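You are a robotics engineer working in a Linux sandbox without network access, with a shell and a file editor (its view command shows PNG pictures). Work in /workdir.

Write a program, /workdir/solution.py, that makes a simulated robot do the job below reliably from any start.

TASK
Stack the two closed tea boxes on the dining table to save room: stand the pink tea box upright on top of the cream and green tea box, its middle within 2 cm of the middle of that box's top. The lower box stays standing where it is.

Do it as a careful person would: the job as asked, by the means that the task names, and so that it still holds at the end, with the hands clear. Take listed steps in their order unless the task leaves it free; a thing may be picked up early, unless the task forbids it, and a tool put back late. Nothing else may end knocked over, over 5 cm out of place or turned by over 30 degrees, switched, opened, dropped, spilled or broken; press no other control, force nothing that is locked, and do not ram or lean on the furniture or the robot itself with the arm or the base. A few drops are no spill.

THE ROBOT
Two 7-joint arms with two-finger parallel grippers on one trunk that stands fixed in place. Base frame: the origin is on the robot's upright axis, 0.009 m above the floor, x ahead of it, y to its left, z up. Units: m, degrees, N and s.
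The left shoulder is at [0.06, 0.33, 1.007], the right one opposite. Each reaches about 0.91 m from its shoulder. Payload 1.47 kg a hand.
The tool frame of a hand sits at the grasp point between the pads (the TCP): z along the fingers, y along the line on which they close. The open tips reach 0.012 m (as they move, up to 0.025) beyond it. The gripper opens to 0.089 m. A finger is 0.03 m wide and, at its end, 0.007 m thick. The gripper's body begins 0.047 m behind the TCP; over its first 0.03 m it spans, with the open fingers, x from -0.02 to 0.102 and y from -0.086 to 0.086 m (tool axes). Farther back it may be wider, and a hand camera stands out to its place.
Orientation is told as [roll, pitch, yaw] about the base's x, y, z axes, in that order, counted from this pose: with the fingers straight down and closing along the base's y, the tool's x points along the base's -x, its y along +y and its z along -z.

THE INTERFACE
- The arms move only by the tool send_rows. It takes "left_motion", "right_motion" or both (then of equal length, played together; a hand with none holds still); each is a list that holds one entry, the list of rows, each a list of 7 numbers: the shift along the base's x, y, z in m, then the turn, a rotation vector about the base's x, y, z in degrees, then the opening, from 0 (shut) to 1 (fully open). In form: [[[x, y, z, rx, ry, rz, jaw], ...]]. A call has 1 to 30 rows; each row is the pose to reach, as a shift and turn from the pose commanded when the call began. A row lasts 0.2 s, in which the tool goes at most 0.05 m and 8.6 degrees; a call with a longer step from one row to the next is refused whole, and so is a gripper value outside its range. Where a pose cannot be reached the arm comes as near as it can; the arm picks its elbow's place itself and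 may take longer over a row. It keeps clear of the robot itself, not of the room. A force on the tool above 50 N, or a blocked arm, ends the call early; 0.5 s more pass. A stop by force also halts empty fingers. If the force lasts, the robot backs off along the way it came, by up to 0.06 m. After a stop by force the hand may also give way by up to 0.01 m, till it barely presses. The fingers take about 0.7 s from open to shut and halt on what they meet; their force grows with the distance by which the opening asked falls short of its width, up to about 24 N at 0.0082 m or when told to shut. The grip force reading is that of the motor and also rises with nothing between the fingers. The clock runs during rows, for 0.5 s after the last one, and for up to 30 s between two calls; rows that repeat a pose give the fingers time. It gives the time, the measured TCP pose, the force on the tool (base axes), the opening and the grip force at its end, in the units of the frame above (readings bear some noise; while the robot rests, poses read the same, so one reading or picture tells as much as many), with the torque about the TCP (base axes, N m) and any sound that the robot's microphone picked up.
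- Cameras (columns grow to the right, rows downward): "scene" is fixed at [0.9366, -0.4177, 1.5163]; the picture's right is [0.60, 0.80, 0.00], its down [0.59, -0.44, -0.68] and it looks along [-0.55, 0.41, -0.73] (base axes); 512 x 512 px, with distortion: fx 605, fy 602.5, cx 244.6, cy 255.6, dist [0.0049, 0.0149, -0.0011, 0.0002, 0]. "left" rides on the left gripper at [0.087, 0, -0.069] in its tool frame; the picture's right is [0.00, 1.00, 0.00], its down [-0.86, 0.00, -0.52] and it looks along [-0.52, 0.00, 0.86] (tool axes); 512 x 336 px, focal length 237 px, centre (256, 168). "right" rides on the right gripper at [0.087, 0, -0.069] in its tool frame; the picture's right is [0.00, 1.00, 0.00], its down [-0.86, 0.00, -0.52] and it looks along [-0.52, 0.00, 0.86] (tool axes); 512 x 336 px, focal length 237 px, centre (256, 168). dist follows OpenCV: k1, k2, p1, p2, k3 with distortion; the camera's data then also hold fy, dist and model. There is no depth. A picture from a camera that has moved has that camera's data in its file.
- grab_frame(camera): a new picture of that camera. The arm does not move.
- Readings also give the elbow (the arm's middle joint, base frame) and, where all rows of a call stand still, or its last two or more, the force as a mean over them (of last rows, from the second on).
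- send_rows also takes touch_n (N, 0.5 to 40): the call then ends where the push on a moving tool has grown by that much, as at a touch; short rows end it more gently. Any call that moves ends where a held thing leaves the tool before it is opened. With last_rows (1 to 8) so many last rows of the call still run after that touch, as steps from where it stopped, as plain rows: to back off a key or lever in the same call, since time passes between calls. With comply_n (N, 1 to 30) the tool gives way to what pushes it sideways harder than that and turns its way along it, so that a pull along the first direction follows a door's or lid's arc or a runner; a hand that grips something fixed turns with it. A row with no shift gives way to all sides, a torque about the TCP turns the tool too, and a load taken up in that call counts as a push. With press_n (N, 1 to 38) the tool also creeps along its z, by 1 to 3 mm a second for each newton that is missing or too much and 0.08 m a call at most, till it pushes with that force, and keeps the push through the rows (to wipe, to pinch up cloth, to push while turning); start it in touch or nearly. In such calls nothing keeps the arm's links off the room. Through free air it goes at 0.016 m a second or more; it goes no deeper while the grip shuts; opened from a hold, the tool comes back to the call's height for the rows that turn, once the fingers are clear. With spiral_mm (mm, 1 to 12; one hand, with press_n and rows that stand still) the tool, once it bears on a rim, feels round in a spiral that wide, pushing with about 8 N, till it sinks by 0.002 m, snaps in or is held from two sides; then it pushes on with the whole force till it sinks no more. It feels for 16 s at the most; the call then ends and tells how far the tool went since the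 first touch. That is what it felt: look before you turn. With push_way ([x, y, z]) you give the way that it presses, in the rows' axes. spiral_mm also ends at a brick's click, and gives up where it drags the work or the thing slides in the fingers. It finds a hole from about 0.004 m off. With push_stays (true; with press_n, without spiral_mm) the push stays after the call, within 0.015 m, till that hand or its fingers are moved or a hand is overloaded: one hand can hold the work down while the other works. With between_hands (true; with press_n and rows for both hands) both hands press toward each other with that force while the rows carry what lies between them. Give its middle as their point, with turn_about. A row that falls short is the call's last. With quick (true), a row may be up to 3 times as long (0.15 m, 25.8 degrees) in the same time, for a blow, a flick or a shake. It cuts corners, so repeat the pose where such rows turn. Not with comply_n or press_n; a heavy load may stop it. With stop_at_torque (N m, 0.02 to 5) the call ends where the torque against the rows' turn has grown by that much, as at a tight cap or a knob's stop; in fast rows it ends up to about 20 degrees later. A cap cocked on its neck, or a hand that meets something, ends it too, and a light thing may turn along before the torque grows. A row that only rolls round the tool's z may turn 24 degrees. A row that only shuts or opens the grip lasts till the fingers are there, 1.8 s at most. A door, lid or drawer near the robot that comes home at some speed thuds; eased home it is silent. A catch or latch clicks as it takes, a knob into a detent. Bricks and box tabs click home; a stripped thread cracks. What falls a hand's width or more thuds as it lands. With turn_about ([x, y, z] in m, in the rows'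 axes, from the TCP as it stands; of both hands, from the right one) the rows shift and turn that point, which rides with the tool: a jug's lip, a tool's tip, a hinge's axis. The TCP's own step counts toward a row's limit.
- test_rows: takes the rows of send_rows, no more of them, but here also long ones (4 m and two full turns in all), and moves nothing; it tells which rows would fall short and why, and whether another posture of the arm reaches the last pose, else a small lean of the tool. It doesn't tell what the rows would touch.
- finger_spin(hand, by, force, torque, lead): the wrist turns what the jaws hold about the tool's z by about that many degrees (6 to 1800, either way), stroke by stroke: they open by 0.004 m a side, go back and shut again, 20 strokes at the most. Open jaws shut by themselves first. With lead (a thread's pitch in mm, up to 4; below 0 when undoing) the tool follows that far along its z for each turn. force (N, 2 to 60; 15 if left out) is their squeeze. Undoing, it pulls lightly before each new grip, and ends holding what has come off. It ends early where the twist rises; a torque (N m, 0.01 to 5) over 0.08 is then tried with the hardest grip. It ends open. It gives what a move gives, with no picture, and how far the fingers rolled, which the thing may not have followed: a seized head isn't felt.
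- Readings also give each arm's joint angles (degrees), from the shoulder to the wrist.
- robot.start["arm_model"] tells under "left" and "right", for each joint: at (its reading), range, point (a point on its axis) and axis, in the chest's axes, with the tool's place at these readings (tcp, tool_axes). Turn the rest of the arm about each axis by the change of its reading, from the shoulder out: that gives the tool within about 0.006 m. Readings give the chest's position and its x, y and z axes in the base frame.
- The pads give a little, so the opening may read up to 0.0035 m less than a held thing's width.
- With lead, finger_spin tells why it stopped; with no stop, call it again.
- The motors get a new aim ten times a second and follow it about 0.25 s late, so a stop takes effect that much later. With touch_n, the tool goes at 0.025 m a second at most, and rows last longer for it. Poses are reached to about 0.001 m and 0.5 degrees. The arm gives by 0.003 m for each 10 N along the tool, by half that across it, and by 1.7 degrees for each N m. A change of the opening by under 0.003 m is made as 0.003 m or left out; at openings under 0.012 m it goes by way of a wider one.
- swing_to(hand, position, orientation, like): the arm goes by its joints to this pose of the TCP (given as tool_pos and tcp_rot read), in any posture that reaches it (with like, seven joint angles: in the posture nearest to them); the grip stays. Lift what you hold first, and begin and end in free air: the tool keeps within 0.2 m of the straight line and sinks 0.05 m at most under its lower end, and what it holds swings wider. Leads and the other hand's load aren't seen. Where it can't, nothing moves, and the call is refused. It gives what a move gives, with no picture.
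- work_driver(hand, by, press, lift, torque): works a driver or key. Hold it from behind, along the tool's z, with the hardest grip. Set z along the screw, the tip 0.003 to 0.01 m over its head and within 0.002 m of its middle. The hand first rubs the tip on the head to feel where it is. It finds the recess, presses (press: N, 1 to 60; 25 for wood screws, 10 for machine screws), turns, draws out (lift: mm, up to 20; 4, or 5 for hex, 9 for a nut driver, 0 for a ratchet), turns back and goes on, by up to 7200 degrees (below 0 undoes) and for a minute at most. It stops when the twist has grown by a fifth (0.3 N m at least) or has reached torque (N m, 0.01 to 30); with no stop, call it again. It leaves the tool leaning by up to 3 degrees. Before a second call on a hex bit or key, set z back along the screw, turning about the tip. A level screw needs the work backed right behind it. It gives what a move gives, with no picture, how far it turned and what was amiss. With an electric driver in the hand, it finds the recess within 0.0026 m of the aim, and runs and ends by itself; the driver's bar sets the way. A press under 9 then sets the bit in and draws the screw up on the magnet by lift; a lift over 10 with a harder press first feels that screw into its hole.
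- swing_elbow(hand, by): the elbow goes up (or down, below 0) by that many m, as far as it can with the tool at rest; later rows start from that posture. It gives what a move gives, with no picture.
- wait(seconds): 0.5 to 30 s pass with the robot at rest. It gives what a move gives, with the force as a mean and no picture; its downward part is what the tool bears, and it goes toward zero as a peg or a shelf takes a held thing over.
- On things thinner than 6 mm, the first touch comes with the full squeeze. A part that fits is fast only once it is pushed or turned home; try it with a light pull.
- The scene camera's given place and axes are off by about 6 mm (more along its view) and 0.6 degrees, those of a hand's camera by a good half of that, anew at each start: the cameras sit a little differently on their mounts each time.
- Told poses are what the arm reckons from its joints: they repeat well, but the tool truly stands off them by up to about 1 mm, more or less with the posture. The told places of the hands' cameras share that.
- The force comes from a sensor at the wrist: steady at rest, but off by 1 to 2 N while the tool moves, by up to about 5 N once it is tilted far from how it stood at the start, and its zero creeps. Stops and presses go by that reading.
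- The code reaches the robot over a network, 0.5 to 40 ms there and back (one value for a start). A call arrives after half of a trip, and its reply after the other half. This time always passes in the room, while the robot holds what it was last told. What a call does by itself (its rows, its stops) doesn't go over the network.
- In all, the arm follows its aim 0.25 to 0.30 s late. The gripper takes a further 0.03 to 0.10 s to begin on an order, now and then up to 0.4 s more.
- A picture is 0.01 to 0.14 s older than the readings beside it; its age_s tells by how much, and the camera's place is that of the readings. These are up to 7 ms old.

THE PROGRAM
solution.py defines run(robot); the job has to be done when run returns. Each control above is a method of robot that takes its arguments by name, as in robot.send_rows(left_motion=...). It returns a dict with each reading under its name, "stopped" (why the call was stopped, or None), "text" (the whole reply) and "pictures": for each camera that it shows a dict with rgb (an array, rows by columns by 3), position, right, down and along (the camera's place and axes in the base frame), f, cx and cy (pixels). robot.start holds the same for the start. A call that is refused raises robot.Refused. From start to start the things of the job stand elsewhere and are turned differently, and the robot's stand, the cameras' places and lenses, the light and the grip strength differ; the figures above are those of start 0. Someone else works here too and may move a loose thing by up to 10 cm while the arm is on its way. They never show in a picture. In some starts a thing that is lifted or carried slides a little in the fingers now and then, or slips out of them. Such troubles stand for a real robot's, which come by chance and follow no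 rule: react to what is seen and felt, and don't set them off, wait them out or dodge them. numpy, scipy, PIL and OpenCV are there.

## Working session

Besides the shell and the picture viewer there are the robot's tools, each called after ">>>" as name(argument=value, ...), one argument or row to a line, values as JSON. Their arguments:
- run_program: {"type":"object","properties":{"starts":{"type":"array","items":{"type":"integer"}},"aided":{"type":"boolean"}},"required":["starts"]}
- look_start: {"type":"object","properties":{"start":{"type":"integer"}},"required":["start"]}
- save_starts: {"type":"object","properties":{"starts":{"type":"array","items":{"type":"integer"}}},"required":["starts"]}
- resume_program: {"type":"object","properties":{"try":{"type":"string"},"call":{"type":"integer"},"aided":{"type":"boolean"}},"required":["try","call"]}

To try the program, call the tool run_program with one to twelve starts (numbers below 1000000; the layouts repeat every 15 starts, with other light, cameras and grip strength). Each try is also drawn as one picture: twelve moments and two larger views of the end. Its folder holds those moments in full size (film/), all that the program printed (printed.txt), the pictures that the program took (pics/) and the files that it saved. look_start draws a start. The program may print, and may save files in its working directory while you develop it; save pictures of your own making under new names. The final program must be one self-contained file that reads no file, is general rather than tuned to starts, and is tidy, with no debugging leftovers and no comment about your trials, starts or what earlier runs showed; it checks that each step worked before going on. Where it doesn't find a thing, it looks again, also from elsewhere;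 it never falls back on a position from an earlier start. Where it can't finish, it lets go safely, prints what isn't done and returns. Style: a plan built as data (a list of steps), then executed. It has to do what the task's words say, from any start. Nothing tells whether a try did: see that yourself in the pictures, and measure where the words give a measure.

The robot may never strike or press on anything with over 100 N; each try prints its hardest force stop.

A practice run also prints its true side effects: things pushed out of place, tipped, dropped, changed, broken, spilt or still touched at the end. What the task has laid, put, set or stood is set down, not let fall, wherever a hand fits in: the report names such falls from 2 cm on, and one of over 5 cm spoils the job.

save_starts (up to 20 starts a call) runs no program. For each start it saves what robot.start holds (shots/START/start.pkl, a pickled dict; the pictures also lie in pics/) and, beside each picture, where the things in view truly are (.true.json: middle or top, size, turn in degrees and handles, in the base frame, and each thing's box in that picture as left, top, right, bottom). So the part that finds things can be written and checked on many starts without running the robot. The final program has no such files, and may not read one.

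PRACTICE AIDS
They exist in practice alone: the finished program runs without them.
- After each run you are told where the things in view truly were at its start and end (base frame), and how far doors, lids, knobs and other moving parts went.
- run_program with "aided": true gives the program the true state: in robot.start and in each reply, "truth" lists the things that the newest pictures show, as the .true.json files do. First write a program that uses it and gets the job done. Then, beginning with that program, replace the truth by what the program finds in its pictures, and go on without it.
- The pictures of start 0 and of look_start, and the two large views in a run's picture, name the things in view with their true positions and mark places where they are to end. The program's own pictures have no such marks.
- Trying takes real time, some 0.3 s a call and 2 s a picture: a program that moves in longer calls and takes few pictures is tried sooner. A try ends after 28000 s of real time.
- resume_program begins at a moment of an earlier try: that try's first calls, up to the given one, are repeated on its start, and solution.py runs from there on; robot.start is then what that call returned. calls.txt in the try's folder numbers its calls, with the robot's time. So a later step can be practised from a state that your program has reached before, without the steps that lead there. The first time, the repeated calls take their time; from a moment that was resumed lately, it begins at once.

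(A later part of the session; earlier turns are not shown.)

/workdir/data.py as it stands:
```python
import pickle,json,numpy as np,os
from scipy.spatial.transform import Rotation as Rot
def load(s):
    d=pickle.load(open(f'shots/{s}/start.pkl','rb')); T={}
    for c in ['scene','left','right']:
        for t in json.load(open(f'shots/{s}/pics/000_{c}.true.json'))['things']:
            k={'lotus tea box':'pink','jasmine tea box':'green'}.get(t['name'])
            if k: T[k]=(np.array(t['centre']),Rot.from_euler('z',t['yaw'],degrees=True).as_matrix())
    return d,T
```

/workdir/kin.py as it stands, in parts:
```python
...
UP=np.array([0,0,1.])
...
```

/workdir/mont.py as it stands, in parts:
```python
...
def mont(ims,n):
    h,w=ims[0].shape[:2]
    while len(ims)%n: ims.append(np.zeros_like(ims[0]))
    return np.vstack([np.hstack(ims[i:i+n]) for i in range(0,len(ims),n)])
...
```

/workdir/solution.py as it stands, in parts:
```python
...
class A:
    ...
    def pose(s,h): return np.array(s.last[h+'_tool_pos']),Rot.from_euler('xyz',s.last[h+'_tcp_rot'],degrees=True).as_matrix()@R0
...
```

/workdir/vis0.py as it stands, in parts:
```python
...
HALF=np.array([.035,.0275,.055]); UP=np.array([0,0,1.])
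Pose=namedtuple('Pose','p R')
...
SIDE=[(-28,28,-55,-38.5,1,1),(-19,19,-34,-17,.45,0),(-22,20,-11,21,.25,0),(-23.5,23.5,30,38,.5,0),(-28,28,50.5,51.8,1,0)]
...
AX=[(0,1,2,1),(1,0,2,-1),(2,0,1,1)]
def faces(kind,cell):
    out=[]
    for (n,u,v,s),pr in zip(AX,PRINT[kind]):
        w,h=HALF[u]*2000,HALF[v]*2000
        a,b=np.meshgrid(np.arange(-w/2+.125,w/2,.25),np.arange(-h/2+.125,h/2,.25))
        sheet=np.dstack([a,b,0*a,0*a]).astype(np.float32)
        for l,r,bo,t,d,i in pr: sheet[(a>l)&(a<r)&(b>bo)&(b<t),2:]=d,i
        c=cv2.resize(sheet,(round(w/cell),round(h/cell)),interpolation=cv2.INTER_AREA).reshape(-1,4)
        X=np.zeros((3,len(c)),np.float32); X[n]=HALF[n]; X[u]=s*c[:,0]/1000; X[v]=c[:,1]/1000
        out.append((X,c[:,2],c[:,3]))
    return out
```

View /workdir/v.png

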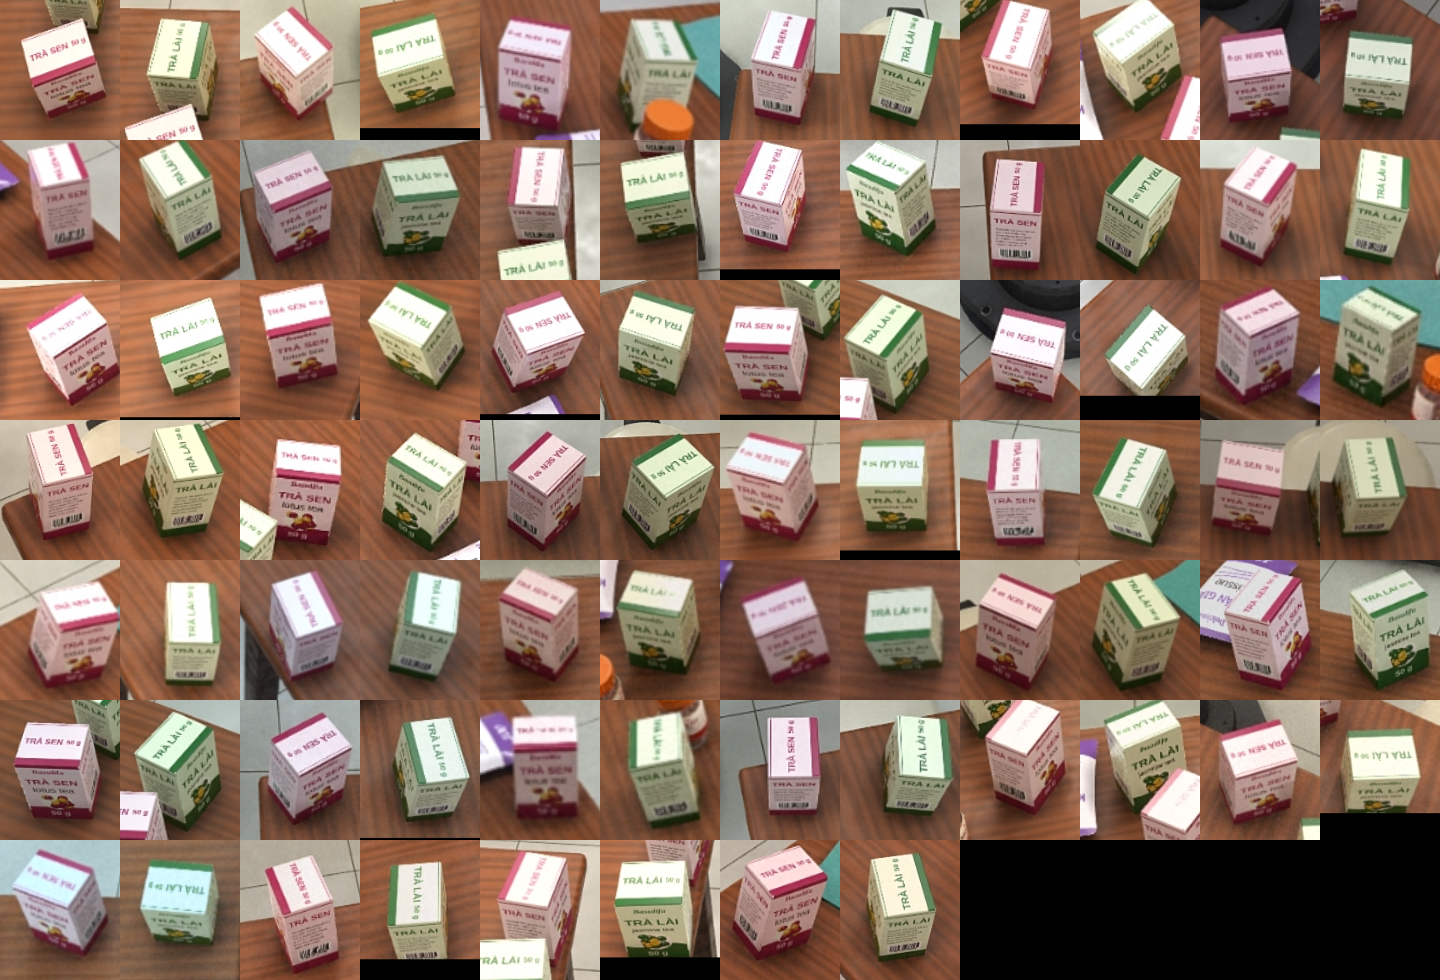

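```bash
cd /workdir && cat > vis.py <<'E'
from vis0 import *
from functools import lru_cache
faces=lru_cache(None)(faces)
HUE={'pink':18,'green':-125}
def ramp(x,a,b): return np.clip((x-a)/(b-a),0,1)
class View:
    def __init__(s,pic,name):
        s.name=name
        s.p=np.array(pic['position'],float); s.R=np.array([pic['right'],pic['down'],pic['along']],float); s.f=pic['f']
        s.K=np.array([[pic['f'],0,pic['cx']-.5],[0,pic.get('fy',pic['f']),pic['cy']-.5],[0,0,1]])
        rgb=np.ascontiguousarray(pic['rgb'])
        if pic.get('dist') is not None:
            m=cv2.initUndistortRectifyMap(s.K,np.array(pic['dist'],float),None,s.K,rgb.shape[1::-1],cv2.CV_32FC1)
            rgb=cv2.remap(rgb,*m,cv2.INTER_LINEAR,borderMode=cv2.BORDER_REPLICATE)
        s.rgb=rgb
        im=rgb.astype(np.float32); hi,lo=im.max(2),im.min(2)
        grey=im[(hi-lo<.25*hi)&(hi>90)&(hi<250)]
        white=np.median(grey,0) if len(grey)>5000 else np.full(3,180.)
        s.white=white
        s.im=(im*(white.mean()/white)).astype(np.float32)
        s.open=np.ones(hi.shape,np.float32)
        if name!='scene':
            sm=cv2.blur(im,(3,3)); dark=((sm.max(2)<75)&(np.ptp(sm,axis=2)<18)).astype(np.uint8); dark[:int(.55*len(dark))]=0
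            dark=cv2.morphologyEx(dark,cv2.MORPH_OPEN,np.ones((7,7),np.uint8))
            n,lab=cv2.connectedComponents(dark); keep=np.isin(lab,lab[-8:][lab[-8:]>0])
            s.open-=cv2.dilate(keep.astype(np.uint8),np.ones((5,5),np.uint8))
        s.cache={}
    def project(s,X):
        h=(X-s.p)@(s.K@s.R).T
        return h[...,:2]/np.maximum(h[...,2:],1e-3)
    def colours(s,kind):
        if kind not in s.cache:
            r,g,b=cv2.split(cv2.GaussianBlur(s.im,(0,0),.8))
            c=((r-g)+1j*(b-g))/(r+g+b+30)*np.exp(-1j*np.radians(HUE[kind]))
            along,off=c.real,abs(c.imag)
            wide={'pink':.25,'green':.45}[kind]
            foreign=ramp(np.hypot(np.maximum(off-wide*np.maximum(along,0),0),np.minimum(along,0)),.035,.075)
            ink=ramp(along,.08,.15)*(1-foreign)
            s.cache[kind]=ink.astype(np.float32),foreign.astype(np.float32)
        return s.cache[kind]
    def maps(s,kind,blur):
        lv=int(np.clip(round(2*np.log2(blur)),-1,7)); sg=2**(lv/2)
        if lv not in s.cache:
            sm=cv2.GaussianBlur(np.log(s.im+25),(0,0),max(sg,.9))
            gx,gy=(cv2.Scharr(sm,cv2.CV_32F,*d)*(np.hypot(sg,1)*2.5/32) for d in((1,0),(0,1)))
            xx,yy,xy=(gx*gx).mean(2),(gy*gy).mean(2),(gx*gy).mean(2)
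            m=np.sqrt(xx+yy); w=1/((m+.02)*(m+.25))
            s.cache[lv]=np.dstack([(xx-yy)*w,2*xy*w,s.open]).astype(np.float32)
        if (kind,lv) not in s.cache:
            s.cache[kind,lv]=cv2.GaussianBlur(np.dstack([s.im.mean(2)/255,*s.colours(kind),s.open]),(0,0),sg)
        return s.cache[kind,lv],s.cache[lv]
EDG=[(a,(a+1)%3,(a+2)%3,i,j) for a in range(3) for i in(-1,1) for j in(-1,1)]
EP=np.zeros((12,3,14),np.float32)
for k,(a,b,c,i,j) in enumerate(EDG): EP[k,a]=np.linspace(-.9,.9,14)*HALF[a]; EP[k,b]=i*HALF[b]; EP[k,c]=j*HALF[c]
EPF=EP.transpose(1,0,2).reshape(3,-1); EI=np.array(EDG)
def score(view,kind,P,R,cell,parts=False):
    """P (n,3), R (n,3,3)"""
    dist=np.linalg.norm(P.mean(0)-view.p)
    tone,edge=view.maps(kind,.00035*cell*view.f/dist)
    KR=view.K@view.R; M=(KR@R).astype(np.float32); t=((P-view.p)@KR.T).astype(np.float32)[:,:,None]
    eye=np.einsum('nij,ni->nj',R,view.p-P)
    def sample(img,M,X):
        h=M@X+t; z=np.maximum(h[:,2],1e-3); u,v=h[:,0]/z,h[:,1]/z
        return cv2.remap(img,u,v,cv2.INTER_LINEAR),u,v
    A=seen=cor=ink=inkw=foreign=0
    for n,(X,dark,solid) in enumerate(faces(kind,cell)):
        sign=np.where(eye[:,n]<0,-1,1).astype(np.float32)
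        flip=np.ones((len(P),3),np.float32); flip[:,n]=sign; flip[:,AX[n][1]]=sign
        S,_,_=sample(tone,M*flip[:,None,:],X)
        e=abs(eye); e[:,n]-=HALF[n]
        area=np.maximum(e[:,n],0)/np.linalg.norm(e,axis=1)**3/HALF[n]/len(dark)
        w=S[...,3]**3; L=S[...,0]; W=w.sum(1)+1e-3; wl=w*L
        mL=wl.sum(1)/W; mD=w@dark/W
        c=(mL*mD-wl@dark/W)/np.sqrt((abs((wl*L).sum(1)/W-mL**2)+(.04*mL)**2+1e-6)*(abs(w@dark**2/W-mD**2)+.002))
        known=(sign>0)|(n<2)
        A=A+area*len(dark); seen=seen+area*W; cor=cor+area*W*np.where(known,c,.5)
        ink=ink+area*known*((w*S[...,1])@solid); inkw=inkw+area*known*(w@solid); foreign=foreign+area*(w*S[...,2]).sum(1)
    S,u,v=sample(edge,M,EPF); S=S.reshape(len(P),12,-1,3); z=(u+1j*v).reshape(len(P),12,-1); d=z[...,-1]-z[...,0]
    front=(eye[:,EI[:,1]]*EI[:,3]>HALF[EI[:,1]]).astype(int)+(eye[:,EI[:,2]]*EI[:,4]>HALF[EI[:,2]])
    w=(np.array([0,1,.4])[front]*abs(d))[...,None]*S[...,2]; o=-(d/(abs(d)+1e-6))**2
    out=((S[...,0]*o.real[...,None]+S[...,1]*o.imag[...,None]).clip(-.1)*w).sum((1,2))/(w.sum((1,2))+1e-6)
    share=seen/(A+1e-9); cor=cor/(seen+1e-9); ink=ink/(inkw+.01*A+1e-9); foreign=foreign/(seen+1e-9)
    total=(.45*cor+.55*out+.2*ink-.5*foreign)*ramp(share,0.1,.45)
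    return np.stack([total,cor,out,ink,foreign,share],1) if parts else total
def refine(view,kind,pose,shift,turn,cells,rng,rounds=8,N=64):
    """shift: 3x3 root of covariance; turn: 3x3"""
    L=np.zeros((6,6)); L[:3,:3]=shift; L[3:,3:]=turn
    m=np.zeros(6); C=np.eye(6)
    def at(z):
        x=z@L.T; return pose.p+x[:,:3],Rot.from_rotvec(x[:,3:]).as_matrix()@pose.R
    w=np.log(N//4+.5)-np.log(np.arange(1,N//4+1)); w/=w.sum()
    for cell in cells:
        for _ in range(rounds):
            z=m+rng.standard_normal((N,6))@np.linalg.cholesky(C).T; z[0]=m
            sc=score(view,kind,*at(z),cell)-.002*(z**2).sum(1)
            d=z[np.argsort(-sc)[:len(w)]]-m
            m=m+w@d; C=.4*C+.6*(d.T*w)@d+1e-6*np.eye(6)
    P,R=at(m[None]); return Pose(P[0],R[0]),score(view,kind,P,R,cells[-1],True)[0]
CORN=np.array([(i,j,k) for i in(-1,1) for j in(-1,1) for k in(-1,1)])*HALF
def draw(view,pose,im=None,col=(0,255,255)):
    im=view.rgb.copy() if im is None else im
    c=view.project(pose.p+CORN@pose.R.T)
    for i in range(8):
        for b in(1,2,4):
            if not i&b: cv2.line(im,tuple((c[i]*16).clip(-1e5,1e5).astype(int).tolist()),tuple((c[i|b]*16).clip(-1e5,1e5).astype(int).tolist()),col,1,cv2.LINE_AA,4)
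    return im
E
cat > t1.py <<'E'
from vis import *; from data import *; import time
np.set_printoptions(precision=2,suppress=True,linewidth=150)
rng=np.random.default_rng(0)
res=[]
t0=time.time()
for s in range(60):
    d,T=load(s)
    for c,p in d['pictures'].items():
        v=View(p,c)
        for k in T:
            po,sc=refine(v,k,Pose(*T[k]),np.eye(3)*.008,np.diag([0,0,.1]),(8,5,3),rng)
            e=(po.p-T[k][0])*1000; ray=po.p-v.p; ray/=np.linalg.norm(ray)
            res.append((s,c,k,po,sc,e@ray,np.linalg.norm(e-ray*(e@ray)),Rot.from_matrix(po.R@T[k][1].T).as_rotvec(degrees=True)[2]))
print(time.time()-t0)
for c in('scene','left','right'):
  for k in('pink','green'):
    a=np.array([[*r[4],*r[5:]] for r in res if r[1]==c and r[2]==k and r[4][-1]>.6])
    print(c,k,len(a)); print(np.percentile(a,[0,10,50,90,100],axis=0))
pickle.dump(res,open('res1.pkl','wb'))
E
python3 t1.py
```

```text
37.46158170700073
scene pink 60
[[ 0.5   0.43  0.37  0.51  0.    0.88 -3.73  2.45 -1.71]
 [ 0.77  0.85  0.4   0.76  0.    1.   -2.79  4.16 -0.77]
 [ 0.81  0.89  0.47  0.82  0.02  1.    5.72  7.63  0.18]
 [ 0.88  0.91  0.56  0.9   0.03  1.   12.04 14.1   0.91]
 [ 0.92  0.92  0.61  0.92  0.1   1.   25.   17.93  1.52]]
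scene green 60
[[ 0.24  0.21  0.16  0.01  0.01  0.93 -5.44  2.1  -4.47]
 [ 0.63  0.8   0.43  0.27  0.04  1.    0.63  4.15 -0.9 ]
 [ 0.75  0.9   0.51  0.57  0.07  1.    9.    8.07 -0.11]
 [ 0.83  0.92  0.56  0.71  0.11  1.   15.92 14.23  0.79]
 [ 0.87  0.93  0.6   0.79  0.27  1.   27.69 53.33  1.29]]
left pink 53
[[ 0.7   0.74  0.37  0.59  0.    0.62 -3.24  0.16 -1.08]
 [ 0.74  0.81  0.44  0.62  0.01  0.8  -0.4   2.13 -0.67]
 [ 0.8   0.86  0.5   0.75  0.02  1.    4.42  3.68  0.11]
 [ 0.85  0.9   0.56  0.84  0.04  1.    9.74  6.95  1.24]
 [ 0.9   0.92  0.62  0.86  0.05  1.   14.14 11.25  3.06]]
left green 49
[[ 0.29  0.41  0.37  0.06  0.01  0.65  1.5   0.43 -2.22]
 [ 0.57  0.75  0.42  0.16  0.07  0.77  5.7   1.75 -1.21]
 [ 0.68  0.87  0.49  0.32  0.09  1.   10.04  3.9   0.  ]
 [ 0.76  0.89  0.55  0.58  0.12  1.   14.78  7.3   1.1 ]
 [ 0.84  0.93  0.62  0.63  0.23  1.   19.86 11.21  1.89]]
right pink 52
[[ 0.3   0.3   0.29  0.26  0.    0.64 -4.77  0.94 -1.8 ]
 [ 0.68  0.8   0.39  0.64  0.01  0.83  0.61  1.99 -0.92]
 [ 0.8   0.86  0.5   0.73  0.02  1.    4.52  3.9  -0.  ]
 [ 0.85  0.9   0.54  0.82  0.04  1.    8.82  5.75  1.12]
 [ 0.88  0.91  0.6   0.86  0.19  1.   13.69  7.16  2.35]]
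right green 41
[[ 0.01 -0.16  0.29  0.    0.05  0.62 -2.63  0.7  -3.6 ]
 [ 0.49  0.62  0.39  0.22  0.07  0.69  4.88  2.53 -1.66]
 [ 0.7   0.87  0.51  0.38  0.09  1.   11.41  4.14 -0.43]
 [ 0.76  0.9   0.54  0.53  0.13  1.   18.28  7.05  1.08]
 [ 0.79  0.91  0.61  0.62  0.16  1.   27.62 16.31 13.79]]
```

```bash
cd /workdir && cat > t2.py <<'E'
from vis import *; from data import *; from mont import *
np.set_printoptions(precision=3,suppress=True,linewidth=150)
res=pickle.load(open('res1.pkl','rb'))
acc={}; cols={}
a,b=np.meshgrid((np.arange(-160,160)+.5)/4000,-(np.arange(-240,240)+.5)/4000)
ls=-1
for s,c,k,po,sc,dr,_,_ in res:
    if sc[1]<.8 or sc[-1]<.99: continue
    if s!=ls: d,T=load(s); ls=s
    v=View(d['pictures'][c],c); ray=po.p-v.p; D=np.linalg.norm(ray); ray/=D; p=po.p-dr*ray
    eye=po.R.T@(v.p-p)
    for n,u,vv,sg in AX:
        sign=np.sign(eye[n]); cs=(abs(eye[n])-HALF[n])/D
        if cs<.35: continue
        X=np.zeros(a.shape+(3,)); X[...,n]=sign*HALF[n]; X[...,u]=sign*sg*a; X[...,vv]=b
        m=v.project(p+X@po.R.T).astype(np.float32); im=cv2.remap(v.im,m[...,0],m[...,1],cv2.INTER_CUBIC)
        w=(cs*(v.f/D)**2)**2
        A=acc.setdefault((k,n),[0,0]); A[0]=A[0]+im*w; A[1]+=w
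        def ch(x): r,g,bb=np.median(x.reshape(-1,3),0); z=(r-g+1j*(bb-g))/(r+g+bb+30); return [r,g,bb,abs(z),np.degrees(np.angle(z))]
        if n==0: cols.setdefault((k,'band',c=='scene'),[]).append(ch(im[410:440,90:230])); cols.setdefault((k,'paper'),[]).append(ch(im[48:75,90:230]))
        if n==2: cols.setdefault((k,'lidband'),[]).append(ch(im[326:340,60:260])); cols.setdefault((k,'lid'),[]).append(ch(im[165:205,60:260]))
for k,v in cols.items(): print(k); print(np.percentile(v,[2,50,98],axis=0))
out=[]
for k in('pink','green'):
    for n,u,vv,sg in AX:
        im=(acc[k,n][0]/acc[k,n][1]).clip(0,255).astype(np.uint8)
        for l,r,bo,t,_,_ in PRINT[k][n]+[(-HALF[u]*1000,HALF[u]*1000,-HALF[vv]*1000,HALF[vv]*1000,0,0)]:
            cv2.rectangle(im,(int(160+4*l),int(240-4*t)),(int(160+4*r),int(240-4*bo)),(0,255,255),1)
        out.append(im)
Image.fromarray(mont(out,3)).save('v.png')
E
python3 t2.py
```

```text
('pink', 'band', True)
[[  0.      0.      0.      0.      0.   ]
 [  0.      0.      0.      0.      0.   ]
 [204.483 183.398 192.19    0.059  35.89 ]]
('pink', 'paper')
[[  0.      0.      0.      0.      0.   ]
 [  0.      0.      0.      0.      0.   ]
 [237.242 222.353 244.83    0.102  41.915]]
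('pink', 'lidband')
[[  0.      0.      0.      0.      0.   ]
 [  0.      0.      0.      0.      0.   ]
 [251.488 250.86  264.424   0.098 100.624]]
('pink', 'lid')
[[  0.      0.      0.      0.      0.   ]
 [  0.      0.      0.      0.      0.   ]
 [248.739 246.238 260.43    0.101  97.409]]
('green', 'band', True)
[[  0.      0.      0.      0.    -63.817]
 [  0.      0.      0.      0.      0.   ]
 [154.13  146.196 129.909   0.039   0.   ]]
('green', 'paper')
[[  0.      0.      0.      0.    -24.467]
 [  0.      0.      0.      0.      0.   ]
 [ 36.25   35.831  26.648   0.007   0.   ]]
('green', 'lidband')
[[ 0.     0.     0.     0.     0.   ]
 [ 0.     0.     0.     0.     0.   ]
 [20.752 27.895 22.485  0.006  0.   ]]
('green', 'lid')
[[ 0.     0.     0.     0.     0.   ]
 [ 0.     0.     0.     0.     0.   ]
 [33.301 36.849 33.893  0.003  0.   ]]
('pink', 'band', False)
[[  0.      0.      0.      0.    -19.789]
 [  0.      0.      0.      0.      0.   ]
 [179.028 151.768 162.467   0.19   25.336]]
('green', 'band', False)
[[0. 0. 0. 0. 0.]
 [0. 0. 0. 0. 0.]
 [0. 0. 0. 0. 0.]]
```

View /workdir/v.png

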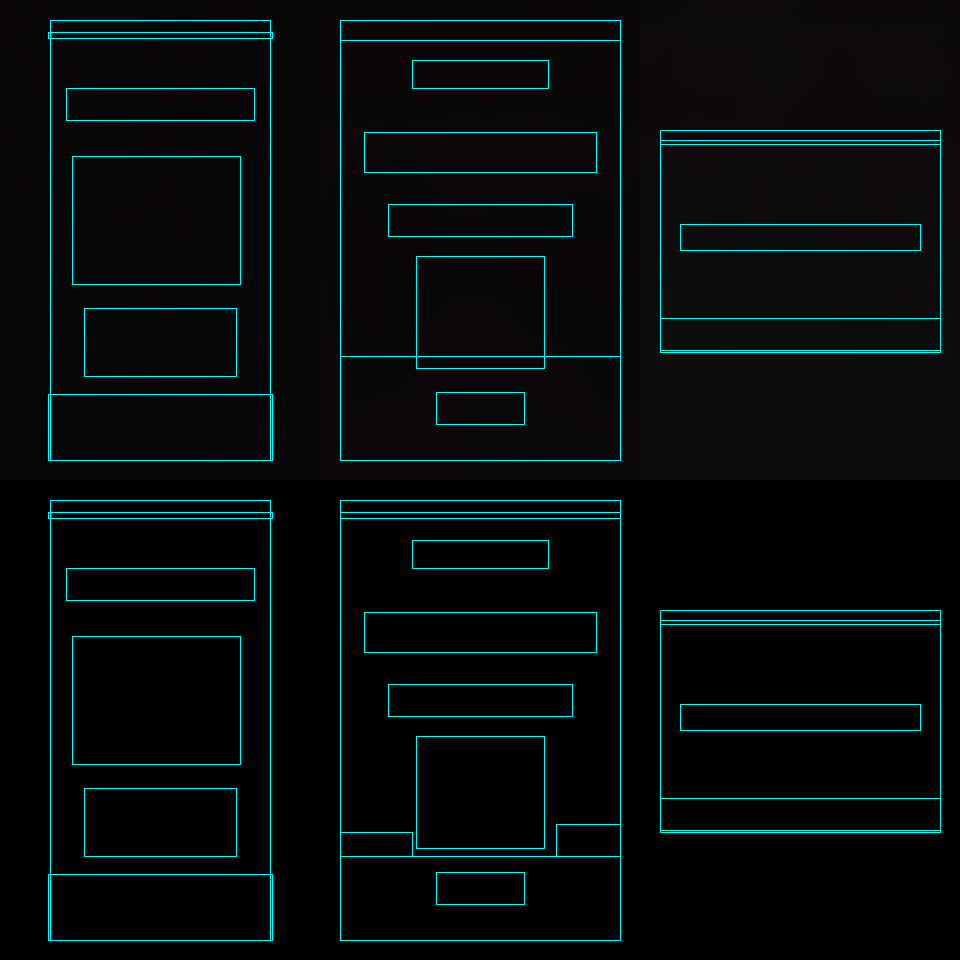

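```bash
cd /workdir && sed -i 's/p=po.p-dr\*ray/p=po.p-dr*ray\/1000/' t2.py && python3 t2.py
```

```text
('pink', 'band', True)
[[ 57.249  10.072  19.07    0.34    4.886]
 [ 78.573  16.608  29.027   0.419  12.323]
 [131.044  28.195  47.063   0.459  15.001]]
('pink', 'paper')
[[132.968 111.468 116.02    0.039   6.729]
 [176.321 150.379 159.003   0.054  16.739]
 [222.016 185.552 197.286   0.074  31.362]]
('pink', 'lidband')
[[134.686  43.227  77.508   0.101  15.332]
 [171.61   71.787 105.669   0.28   19.435]
 [235.282 173.553 201.113   0.369  24.954]]
('pink', 'lid')
[[198.772 195.425 211.01    0.008  -0.016]
 [242.9   239.941 254.91    0.027  72.647]
 [257.163 252.739 277.446   0.045 120.728]]
('green', 'lidband')
[[  44.006   87.784   47.738    0.034 -160.159]
 [  83.866  127.493   85.426    0.168 -137.606]
 [ 169.626  188.276  178.603    0.314 -121.199]]
('green', 'lid')
[[ 194.057  202.937  194.541    0.002 -152.187]
 [ 241.618  246.018  246.013    0.018   32.342]
 [ 257.595  252.878  273.835    0.038  156.49 ]]
('pink', 'band', False)
[[51.62   7.354 15.158  0.233  3.832]
 [74.106 15.802 28.561  0.404 11.695]
 [97.636 42.739 55.578  0.435 15.824]]
('green', 'band', False)
[[  19.322   25.026    2.742    0.179 -130.538]
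 [  27.999   36.161   10.86     0.258 -110.451]
 [  39.596   60.828   35.993    0.311  -79.427]]
('green', 'paper')
[[ 122.893  119.181  100.354    0.038 -117.148]
 [ 157.536  161.063  137.449    0.047  -94.3  ]
 [ 197.838  196.935  171.449    0.058  -69.744]]
('green', 'band', True)
[[  18.991   27.022    6.508    0.216 -122.658]
 [  26.238   38.41    12.384    0.264 -109.104]
 [ 155.515   66.874   25.281    0.354  -25.141]]
```

View /workdir/v.png

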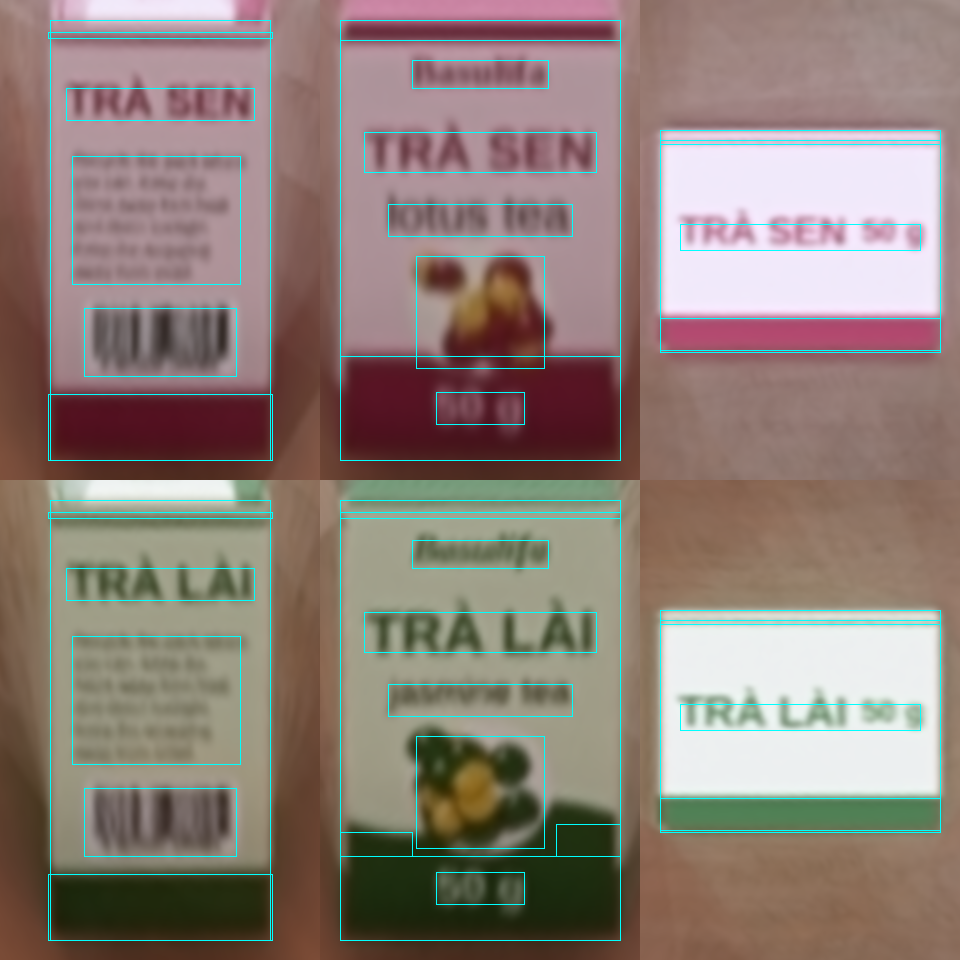

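```bash
cd /workdir && python3 - <<'E'
s=open('vis0.py').read()
a=s.index('SIDE='); b=s.index('AX=')
s=s[:a]+'''SIDE=[(-28,28,-55,-37.5,1,1),(-17,17,-33,-16,.6,0),(-22,20,-10,21.5,.25,0),(-23,23,30.5,38,.5,0),(-28,28,49.4,50.7,1,0)]
FRONT=[(-17,17,39,45.5,.4,0),(-28.5,28.5,17.5,26.5,.5,0),(-23,23,3,10,.35,0),(-13,16,-30,-4,.7,0),(-35,35,-55,-33,1,1),(-11,11,-46,-38,.7,0)]
LID=[(-35,35,-28,-19.3,1,1),(-30,30,-1,5.5,.45,0),(-35,35,24,25,.8,0)]
PRINT={'pink':[SIDE,FRONT+[(-35,35,50,55,1,1),(-35,35,-33,-29,1,1)],LID],
 'green':[SIDE,FRONT+[(-35,35,52,53.3,1,0),(-35,-18,-33,-26,1,1),(17,35,-33,-22,1,1)],LID]}
'''+s[b:]
open('vis0.py','w').write(s)
s=open('vis.py').read()
s=s.replace("HUE={'pink':18,'green':-125}","HUE={'pink':16,'green':-118}").replace("{'pink':.25,'green':.45}","{'pink':.2,'green':.5}")
s+='''
def spin(a): return Rot.from_rotvec(np.multiply.outer(a,UP)).as_matrix()
RESTS=[np.eye(3)]+[Rot.from_euler(a,d,degrees=True).as_matrix() for a,d in(('x',90),('x',-90),('y',90),('y',-90))]
def along_ray(view,p,side,deep):
    r=p-view.p; r/=np.linalg.norm(r); return side*np.eye(3)+(deep-side)*np.outer(r,r)
def search(view,kind,floor,rests,rng,keep=4):
    gx,gy=np.meshgrid(np.arange(.25,1.1,.008),np.arange(-1.1,1.1,.008))
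    seeds=[]
    ink,foreign=view.colours(kind); I=cv2.integral(np.dstack([ink,foreign])); h,w=ink.shape
    for rest in rests:
        P=np.column_stack([gx.ravel(),gy.ravel(),np.full(gx.size,floor+abs(rest[2])@HALF)])
        uv=view.project(P); ok=(uv>0).all(1)&(uv<(w,h)).all(1); P,uv=P[ok],uv[ok]
        px=view.f/((P-view.p)@view.R[2])
        def mean(r):
            (a,b),(c,d)=(np.clip(uv+sg*r*px[:,None],0,(w,h)).astype(int).T for sg in(-1,1))
            return (I[d,c]-I[d,a]-I[b,c]+I[b,a])/np.maximum((c-a)*(d-b),1)[:,None]
        P=P[(mean(.05)[:,0]>.015)&(mean(.02)[:,1]<.4)]
        if not len(P): continue
        Rs=spin(np.radians(np.arange(0,360,20)))@rest
        for Q in np.array_split(P,len(P)//40+1):
            sc=score(view,kind,np.repeat(Q,len(Rs),0),np.tile(Rs,(len(Q),1,1)),10).reshape(len(Q),-1)
            seeds+=[(x.max(),Pose(q,Rs[x.argmax()])) for x,q in zip(sc,Q)]
    seeds.sort(key=lambda x:-x[0]); top=[]
    for sc,po in seeds:
        if all(np.linalg.norm(po.p-o.p)>.025 or np.trace(po.R@o.R.T)<2.7 for o in top): top.append(po)
        if len(top)==keep: break
    fits=[refine(view,kind,po,along_ray(view,po.p,.005,.012),np.diag([0,0,.15]),(8,5),rng,5,40) for po in top]
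    fits.sort(key=lambda f:-f[1][0])
    if fits: fits[0]=refine(view,kind,fits[0][0],along_ray(view,fits[0][0].p,.002,.01),np.diag([0,0,.05]),(3,),rng)
    return fits,len(seeds)
'''
open('vis.py','w').write(s)
E
cat > t3.py <<'E'
from vis import *; from data import *; import time
np.set_printoptions(precision=2,suppress=True,linewidth=150)
rng=np.random.default_rng(0)
res=[];fal=[]
t0=time.time()
for s in range(60):
    d,T=load(s)
    for c,p in d['pictures'].items():
        v=View(p,c)
        for k in T:
            fits,n=search(v,k,.74,RESTS[:1],rng)
            if not fits: print(s,c,k,'none'); continue
            po,sc=fits[0]
            e=(po.p-T[k][0])*1000; ray=po.p-v.p; ray/=np.linalg.norm(ray)
            fal+=[(round(f[1][0],2),s,c,k,f[1]) for f in fits if np.linalg.norm(f[0].p-T[k][0])>.05]
            dy=(Rot.from_matrix(po.R@T[k][1].T).as_rotvec(degrees=True)[2]+90)%180-90
            if np.linalg.norm(e)>30 or abs(dy)>8: print(s,c,k,sc,e,round(dy),n)
            else: res.append((s,c,k,po,sc,e@ray,np.linalg.norm(e-ray*(e@ray)),dy,n))
print(time.time()-t0)
for f in sorted(fal,key=lambda f:-f[0])[:6]: print('false',f)
for c in(('scene',),('left','right')):
  for k in('pink','green'):
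    a=np.array([[*r[4],*r[5:]] for r in res if r[1] in c and r[2]==k])
    print(c,k,len(a)); print(np.percentile(a,[0,10,50,90,100],axis=0))
E
python3 t3.py
```

```text
0 right green [0.56 0.69 0.45 0.28 0.12 0.63] [ 35.49  14.79 -17.49] 2 613
1 right green [0.37 0.58 0.35 0.   0.18 0.46] [290.9  492.79  15.96] 13 219
2 right green [0.48 0.74 0.31 0.48 0.1  0.41] [ 47.8    6.81 -27.99] -27 781
2 left pink [0.68 0.81 0.42 0.66 0.01 0.43] [ 21.82 -15.2  -33.69] -4 1704
3 right pink [0.41 0.43 0.14 0.69 0.   1.  ] [-260.29 -225.54   -0.04] 16 994
3 right green [0.35 0.63 0.36 0.   0.27 0.5 ] [222.46 459.41  16.32] 6 45
5 scene green none
6 left green [0.59 0.42 0.38 0.95 0.   0.52] [ 378.54 1026.58   11.82] 0 1007
7 right green [0.06 0.58 0.1  0.25 0.63 1.  ] [ 344.28 -130.74  -10.35] 47 11
9 left green [0.36 0.34 0.11 0.88 0.06 0.9 ] [276.06 973.12  -3.62] 68 953
10 right green [0.28 0.41 0.24 0.02 0.06 0.44] [18.45 23.31 16.92] -51 463
11 right green [0.7  0.84 0.48 0.65 0.14 0.45] [ 39.76  12.73 -28.55] -5 742
13 right green [0.45 0.54 0.53 0.2  0.02 0.38] [ 27.16  18.88 -32.74] 1 286
14 right pink [0.5  0.41 0.33 0.69 0.01 1.  ] [-314.83 -307.45  -41.71] -10 1135
14 left green [0.32 0.16 0.18 0.8  0.02 0.5 ] [ 147.79 1156.76    2.57] -85 317
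16 right green [0.56 0.69 0.41 0.3  0.08 1.  ] [ 35.79   6.81 -30.07] -2 354
17 right green [0.36 0.55 0.09 0.44 0.06 0.45] [202.61 456.61  10.14] -9 592
18 scene pink [0.8  0.89 0.45 0.79 0.02 1.  ] [-22.59  18.29 -14.56] 0 565
18 scene green [0.83 0.91 0.55 0.72 0.05 0.99] [-22.57  19.72 -15.55] 1 174
18 right green [0.24 0.4  0.23 0.   0.04 0.39] [ 45.17 384.28 -15.12] -78 121
20 right pink [0.49 0.38 0.36 0.64 0.03 1.  ] [-252.86 -166.91  -54.08] 38 1030
21 left green [0.4  0.43 0.11 0.8  0.03 0.56] [311.16 886.83 -10.69] -19 1083
22 right green [0.05 0.56 0.08 0.26 0.59 1.  ] [ 345.51 -142.43  -11.84] 48 32
24 left green [0.71 0.87 0.44 0.5  0.04 0.45] [ 22.99  -4.51 -20.41] -1 931
25 right green [0.43 0.38 0.51 0.04 0.06 0.87] [ 66.81  31.06 -63.17] 4 290
28 right green [0.48 0.9  0.5  0.   0.41 0.95] [-61.91 -74.71  -7.47] 76 170
29 scene green [0.8  0.92 0.47 0.73 0.04 1.  ] [ -6.96 -29.6  -10.45] 0 273
29 right pink [0.37 0.38 0.12 0.72 0.01 1.  ] [-322.75 -347.26   15.48] -54 2554
29 right green [0.65 0.81 0.39 0.49 0.04 1.  ] [ 19.84  -2.09 -22.89] -3 111
31 right green [0.67 0.79 0.51 0.36 0.08 1.  ] [ 23.14  -1.11 -19.49] -1 511
32 right pink [0.62 0.77 0.33 0.5  0.01 1.  ] [ 3.35  6.77 -6.63] 10 2253
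32 left pink [0.68 0.83 0.51 0.65 0.01 0.4 ] [ 23.63 -30.24 -26.89] -3 1894
32 left green [0.58 0.51 0.3  0.95 0.   0.52] [230.09 923.18   7.64] -9 1481
33 right green [0.35 0.49 0.29 0.09 0.1  0.46] [ 80.88  30.85 -27.37] 87 387
34 left pink [0.56 0.6  0.32 0.85 0.11 0.45] [ 66.45 -12.47 -40.86] -71 1404
35 right pink [0.48 0.41 0.32 0.64 0.01 1.  ] [-272.73 -187.16  -48.64] 45 1199
36 scene green none
36 left green [0.52 0.43 0.25 0.93 0.   0.48] [ 367.81 1032.62    4.31] 85 1126
37 right green [0.07 0.5  0.12 0.3  0.56 1.  ] [ 346.55 -137.2    -6.09] 51 45
39 left green [0.35 0.36 0.14 0.72 0.06 0.7 ] [216.92 906.6   10.48] 66 849
40 right green [0.37 0.41 0.4  0.   0.07 0.5 ] [397.22 493.54  10.31] 56 296
42 right green [0.29 0.33 0.18 0.81 0.17 0.42] [226.63 441.78 -11.54] -71 509
43 right green [0.4  0.44 0.43 0.06 0.09 0.6 ] [-20.18 -26.74  15.57] 18 239
44 right pink [0.43 0.58 0.08 0.65 0.   1.  ] [-343.34 -338.42   -3.88] -36 837
44 left green [0.3  0.16 0.13 0.84 0.03 1.  ] [ 184.95 1208.45  -10.66] -57 434
46 left green [0.33 0.3  0.12 0.66 0.01 0.74] [155.24 875.09  -4.39] -77 881
47 right green [0.49 0.58 0.32 0.46 0.06 0.71] [ 17.29  30.48 -13.32] 1 202
48 right green [0.19 0.18 0.23 0.   0.04 0.99] [ 71.4  427.34 -21.14] -78 145
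50 right pink [0.5  0.39 0.34 0.7  0.01 1.  ] [-261.86 -173.42  -50.48] 41 1351
52 right green [0.08 0.53 0.12 0.3  0.56 1.  ] [ 360.28 -140.34  -13.32] 46 40
53 right green [0.1  0.49 0.26 0.06 0.55 0.93] [-117.97  -71.55   -4.68] 3 147
54 scene green [0.27 0.37 0.22 0.05 0.06 1.  ] [-42.12 -31.    -4.12] 7 129
54 left green [0.62 0.49 0.37 0.95 0.   0.47] [ 358.02 1115.84   -4.16] -23 996
55 right green [0.05 0.51 0.14 0.27 0.62 1.  ] [ 265.71 -327.08   -8.65] -85 25
57 right green [0.23 0.03 0.33 0.57 0.15 0.51] [186.98 403.43   1.99] 16 503
58 right green [0.23 0.53 0.26 0.   0.24 0.41] [299.85 557.65   9.07] -11 251
59 right pink [0.43 0.45 0.16 0.69 0.   1.  ] [-338.94 -313.26   -7.8 ] -35 1155
97.03892159461975
false (np.float64(0.75), 18, 'scene', 'green', array([0.75, 0.9 , 0.44, 0.61, 0.03, 0.99]))
false (np.float64(0.7), 11, 'right', 'green', array([0.7 , 0.84, 0.48, 0.65, 0.14, 0.45]))
false (np.float64(0.66), 34, 'scene', 'green', array([0.66, 0.79, 0.45, 0.37, 0.05, 1.  ]))
false (np.float64(0.65), 9, 'scene', 'green', array([0.65, 0.8 , 0.45, 0.35, 0.07, 1.  ]))
false (np.float64(0.65), 21, 'scene', 'green', array([0.65, 0.78, 0.48, 0.32, 0.07, 1.  ]))
false (np.float64(0.62), 54, 'left', 'green', array([0.62, 0.49, 0.37, 0.95, 0.  , 0.47]))
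('scene',) pink 59
[[   0.5     0.41    0.37    0.5     0.      0.88   -7.81    2.65   -1.6   178.  ]
 [   0.77    0.86    0.39    0.76    0.      1.     -4.02    4.19   -0.75  275.4 ]
 [   0.81    0.9     0.47    0.83    0.02    1.      6.25    7.55    0.23  455.  ]
 [   0.88    0.92    0.56    0.9     0.03    1.     16.78   14.2     0.92  770.4 ]
 [   0.93    0.94    0.61    0.91    0.11    1.     21.55   17.92    1.38 1097.  ]]
('scene',) green 55
[[  0.44   0.48   0.38   0.18   0.01   0.93  -3.73   1.94  -2.44  58.  ]
 [  0.68   0.82   0.44   0.36   0.03   1.     0.52   4.12  -0.97  84.2 ]
 [  0.77   0.9    0.52   0.58   0.06   1.     9.73   7.86  -0.12 144.  ]
 [  0.84   0.92   0.56   0.72   0.08   1.    17.78  13.2    0.57 519.2 ]
 [  0.88   0.93   0.61   0.79   0.25   1.    23.97  16.13   1.21 727.  ]]
('left', 'right') pink 108
[[   0.44    0.5     0.29    0.32    0.      0.42   -5.33    0.2    -1.98  997.  ]
 [   0.73    0.82    0.42    0.63    0.01    0.72   -1.28    2.02   -1.02 1143.  ]
 [   0.8     0.87    0.5     0.75    0.02    1.      5.66    3.9     0.07 1637.5 ]
 [   0.85    0.91    0.55    0.84    0.04    1.     12.55    6.48    1.06 2222.  ]
 [   0.9     0.92    0.62    0.86    0.14    1.     27.9    11.18    3.27 2857.  ]]
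('left', 'right') green 81
[[   0.4     0.47    0.37    0.08    0.01    0.43   -0.95    0.37   -2.96   72.  ]
 [   0.63    0.77    0.43    0.24    0.05    0.77    4.45    1.97   -1.65  204.  ]
 [   0.72    0.88    0.51    0.41    0.07    1.     11.15    3.94   -0.35  784.  ]
 [   0.79    0.9     0.55    0.58    0.1     1.     18.86    7.01    0.98 1209.  ]
 [   0.86    0.93    0.62    0.64    0.12    1.     25.36   11.16    2.27 1376.  ]]
```

```bash
cd /workdir && cat > t4.py <<'E'
import sys,re
src=open('vis0.py').read()+open('vis.py').read().replace('from vis0 import *','')
from data import *
np.set_printoptions(precision=2,suppress=True,linewidth=150)
from vis0 import Pose
res=[r for r in pickle.load(open('res1.pkl','rb')) if r[4][1]>.8 and r[4][-1]>.99 and r[0]<40]
def trial(name,subs,cells=(3,)):
    s=src
    for a,b in subs: assert a in s; s=s.replace(a,b)
    g={}; exec(s,g); rng=np.random.default_rng(0); out={}; ls=-1
    for st,c,k,po,*_ in res:
        if st!=ls: d,T=load(st); ls=st
        v=g['View'](d['pictures'][c],c)
        p,sc=g['refine'](v,k,po,g['along_ray'](v,po.p,.002,.012),np.diag([0,0,.05]),cells,rng,10)
        ray=p.p-v.p; ray/=np.linalg.norm(ray)
        out.setdefault((c=='scene',k),[]).append(((p.p-T[k][0])@ray*1000,sc[0]))
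    print(name,{k:(round(np.mean(v,0)[0],1).item(),round(np.std(v,0)[0],1).item(),round(np.mean(v,0)[1],2).item()) for k,v in sorted(out.items())})
ins=lambda m:("w,h=HALF[u]*2000,HALF[v]*2000",f"w,h=HALF[u]*2000-{m},HALF[v]*2000-{m}")
sq=("np.log(s.im+25)","np.sqrt(s.im)/6")
trial('base',[])
trial('inset3',[ins(3)])
trial('inset5',[ins(5)])
trial('inset5 sqrt',[ins(5),sq])
trial('inset5 lin',[ins(5),("np.log(s.im+25)","s.im/120")])
trial('inset7 sqrt',[ins(7),sq])
E
python3 t4.py
```

```text
base {(False, 'green'): (10.5, 5.0, 0.73), (False, 'pink'): (4.1, 4.8, 0.79), (True, 'green'): (10.7, 6.5, 0.78), (True, 'pink'): (7.1, 7.5, 0.82)}
inset3 {(False, 'green'): (8.1, 4.7, 0.74), (False, 'pink'): (1.4, 4.4, 0.8), (True, 'green'): (7.3, 6.5, 0.79), (True, 'pink'): (5.1, 7.5, 0.83)}
inset5 {(False, 'green'): (6.6, 4.4, 0.75), (False, 'pink'): (0.3, 4.3, 0.8), (True, 'green'): (5.5, 6.4, 0.79), (True, 'pink'): (4.0, 7.6, 0.83)}
inset5 sqrt {(False, 'green'): (6.8, 4.6, 0.75), (False, 'pink'): (0.5, 4.3, 0.8), (True, 'green'): (5.7, 6.5, 0.8), (True, 'pink'): (4.2, 7.5, 0.83)}
inset5 lin {(False, 'green'): (6.9, 4.6, 0.75), (False, 'pink'): (0.8, 4.3, 0.8), (True, 'green'): (5.9, 6.6, 0.79), (True, 'pink'): (4.1, 7.4, 0.83)}
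inset7 sqrt {(False, 'green'): (5.9, 4.3, 0.76), (False, 'pink'): (-0.0, 4.5, 0.81), (True, 'green'): (5.3, 6.4, 0.79), (True, 'pink'): (3.9, 7.5, 0.83)}
```

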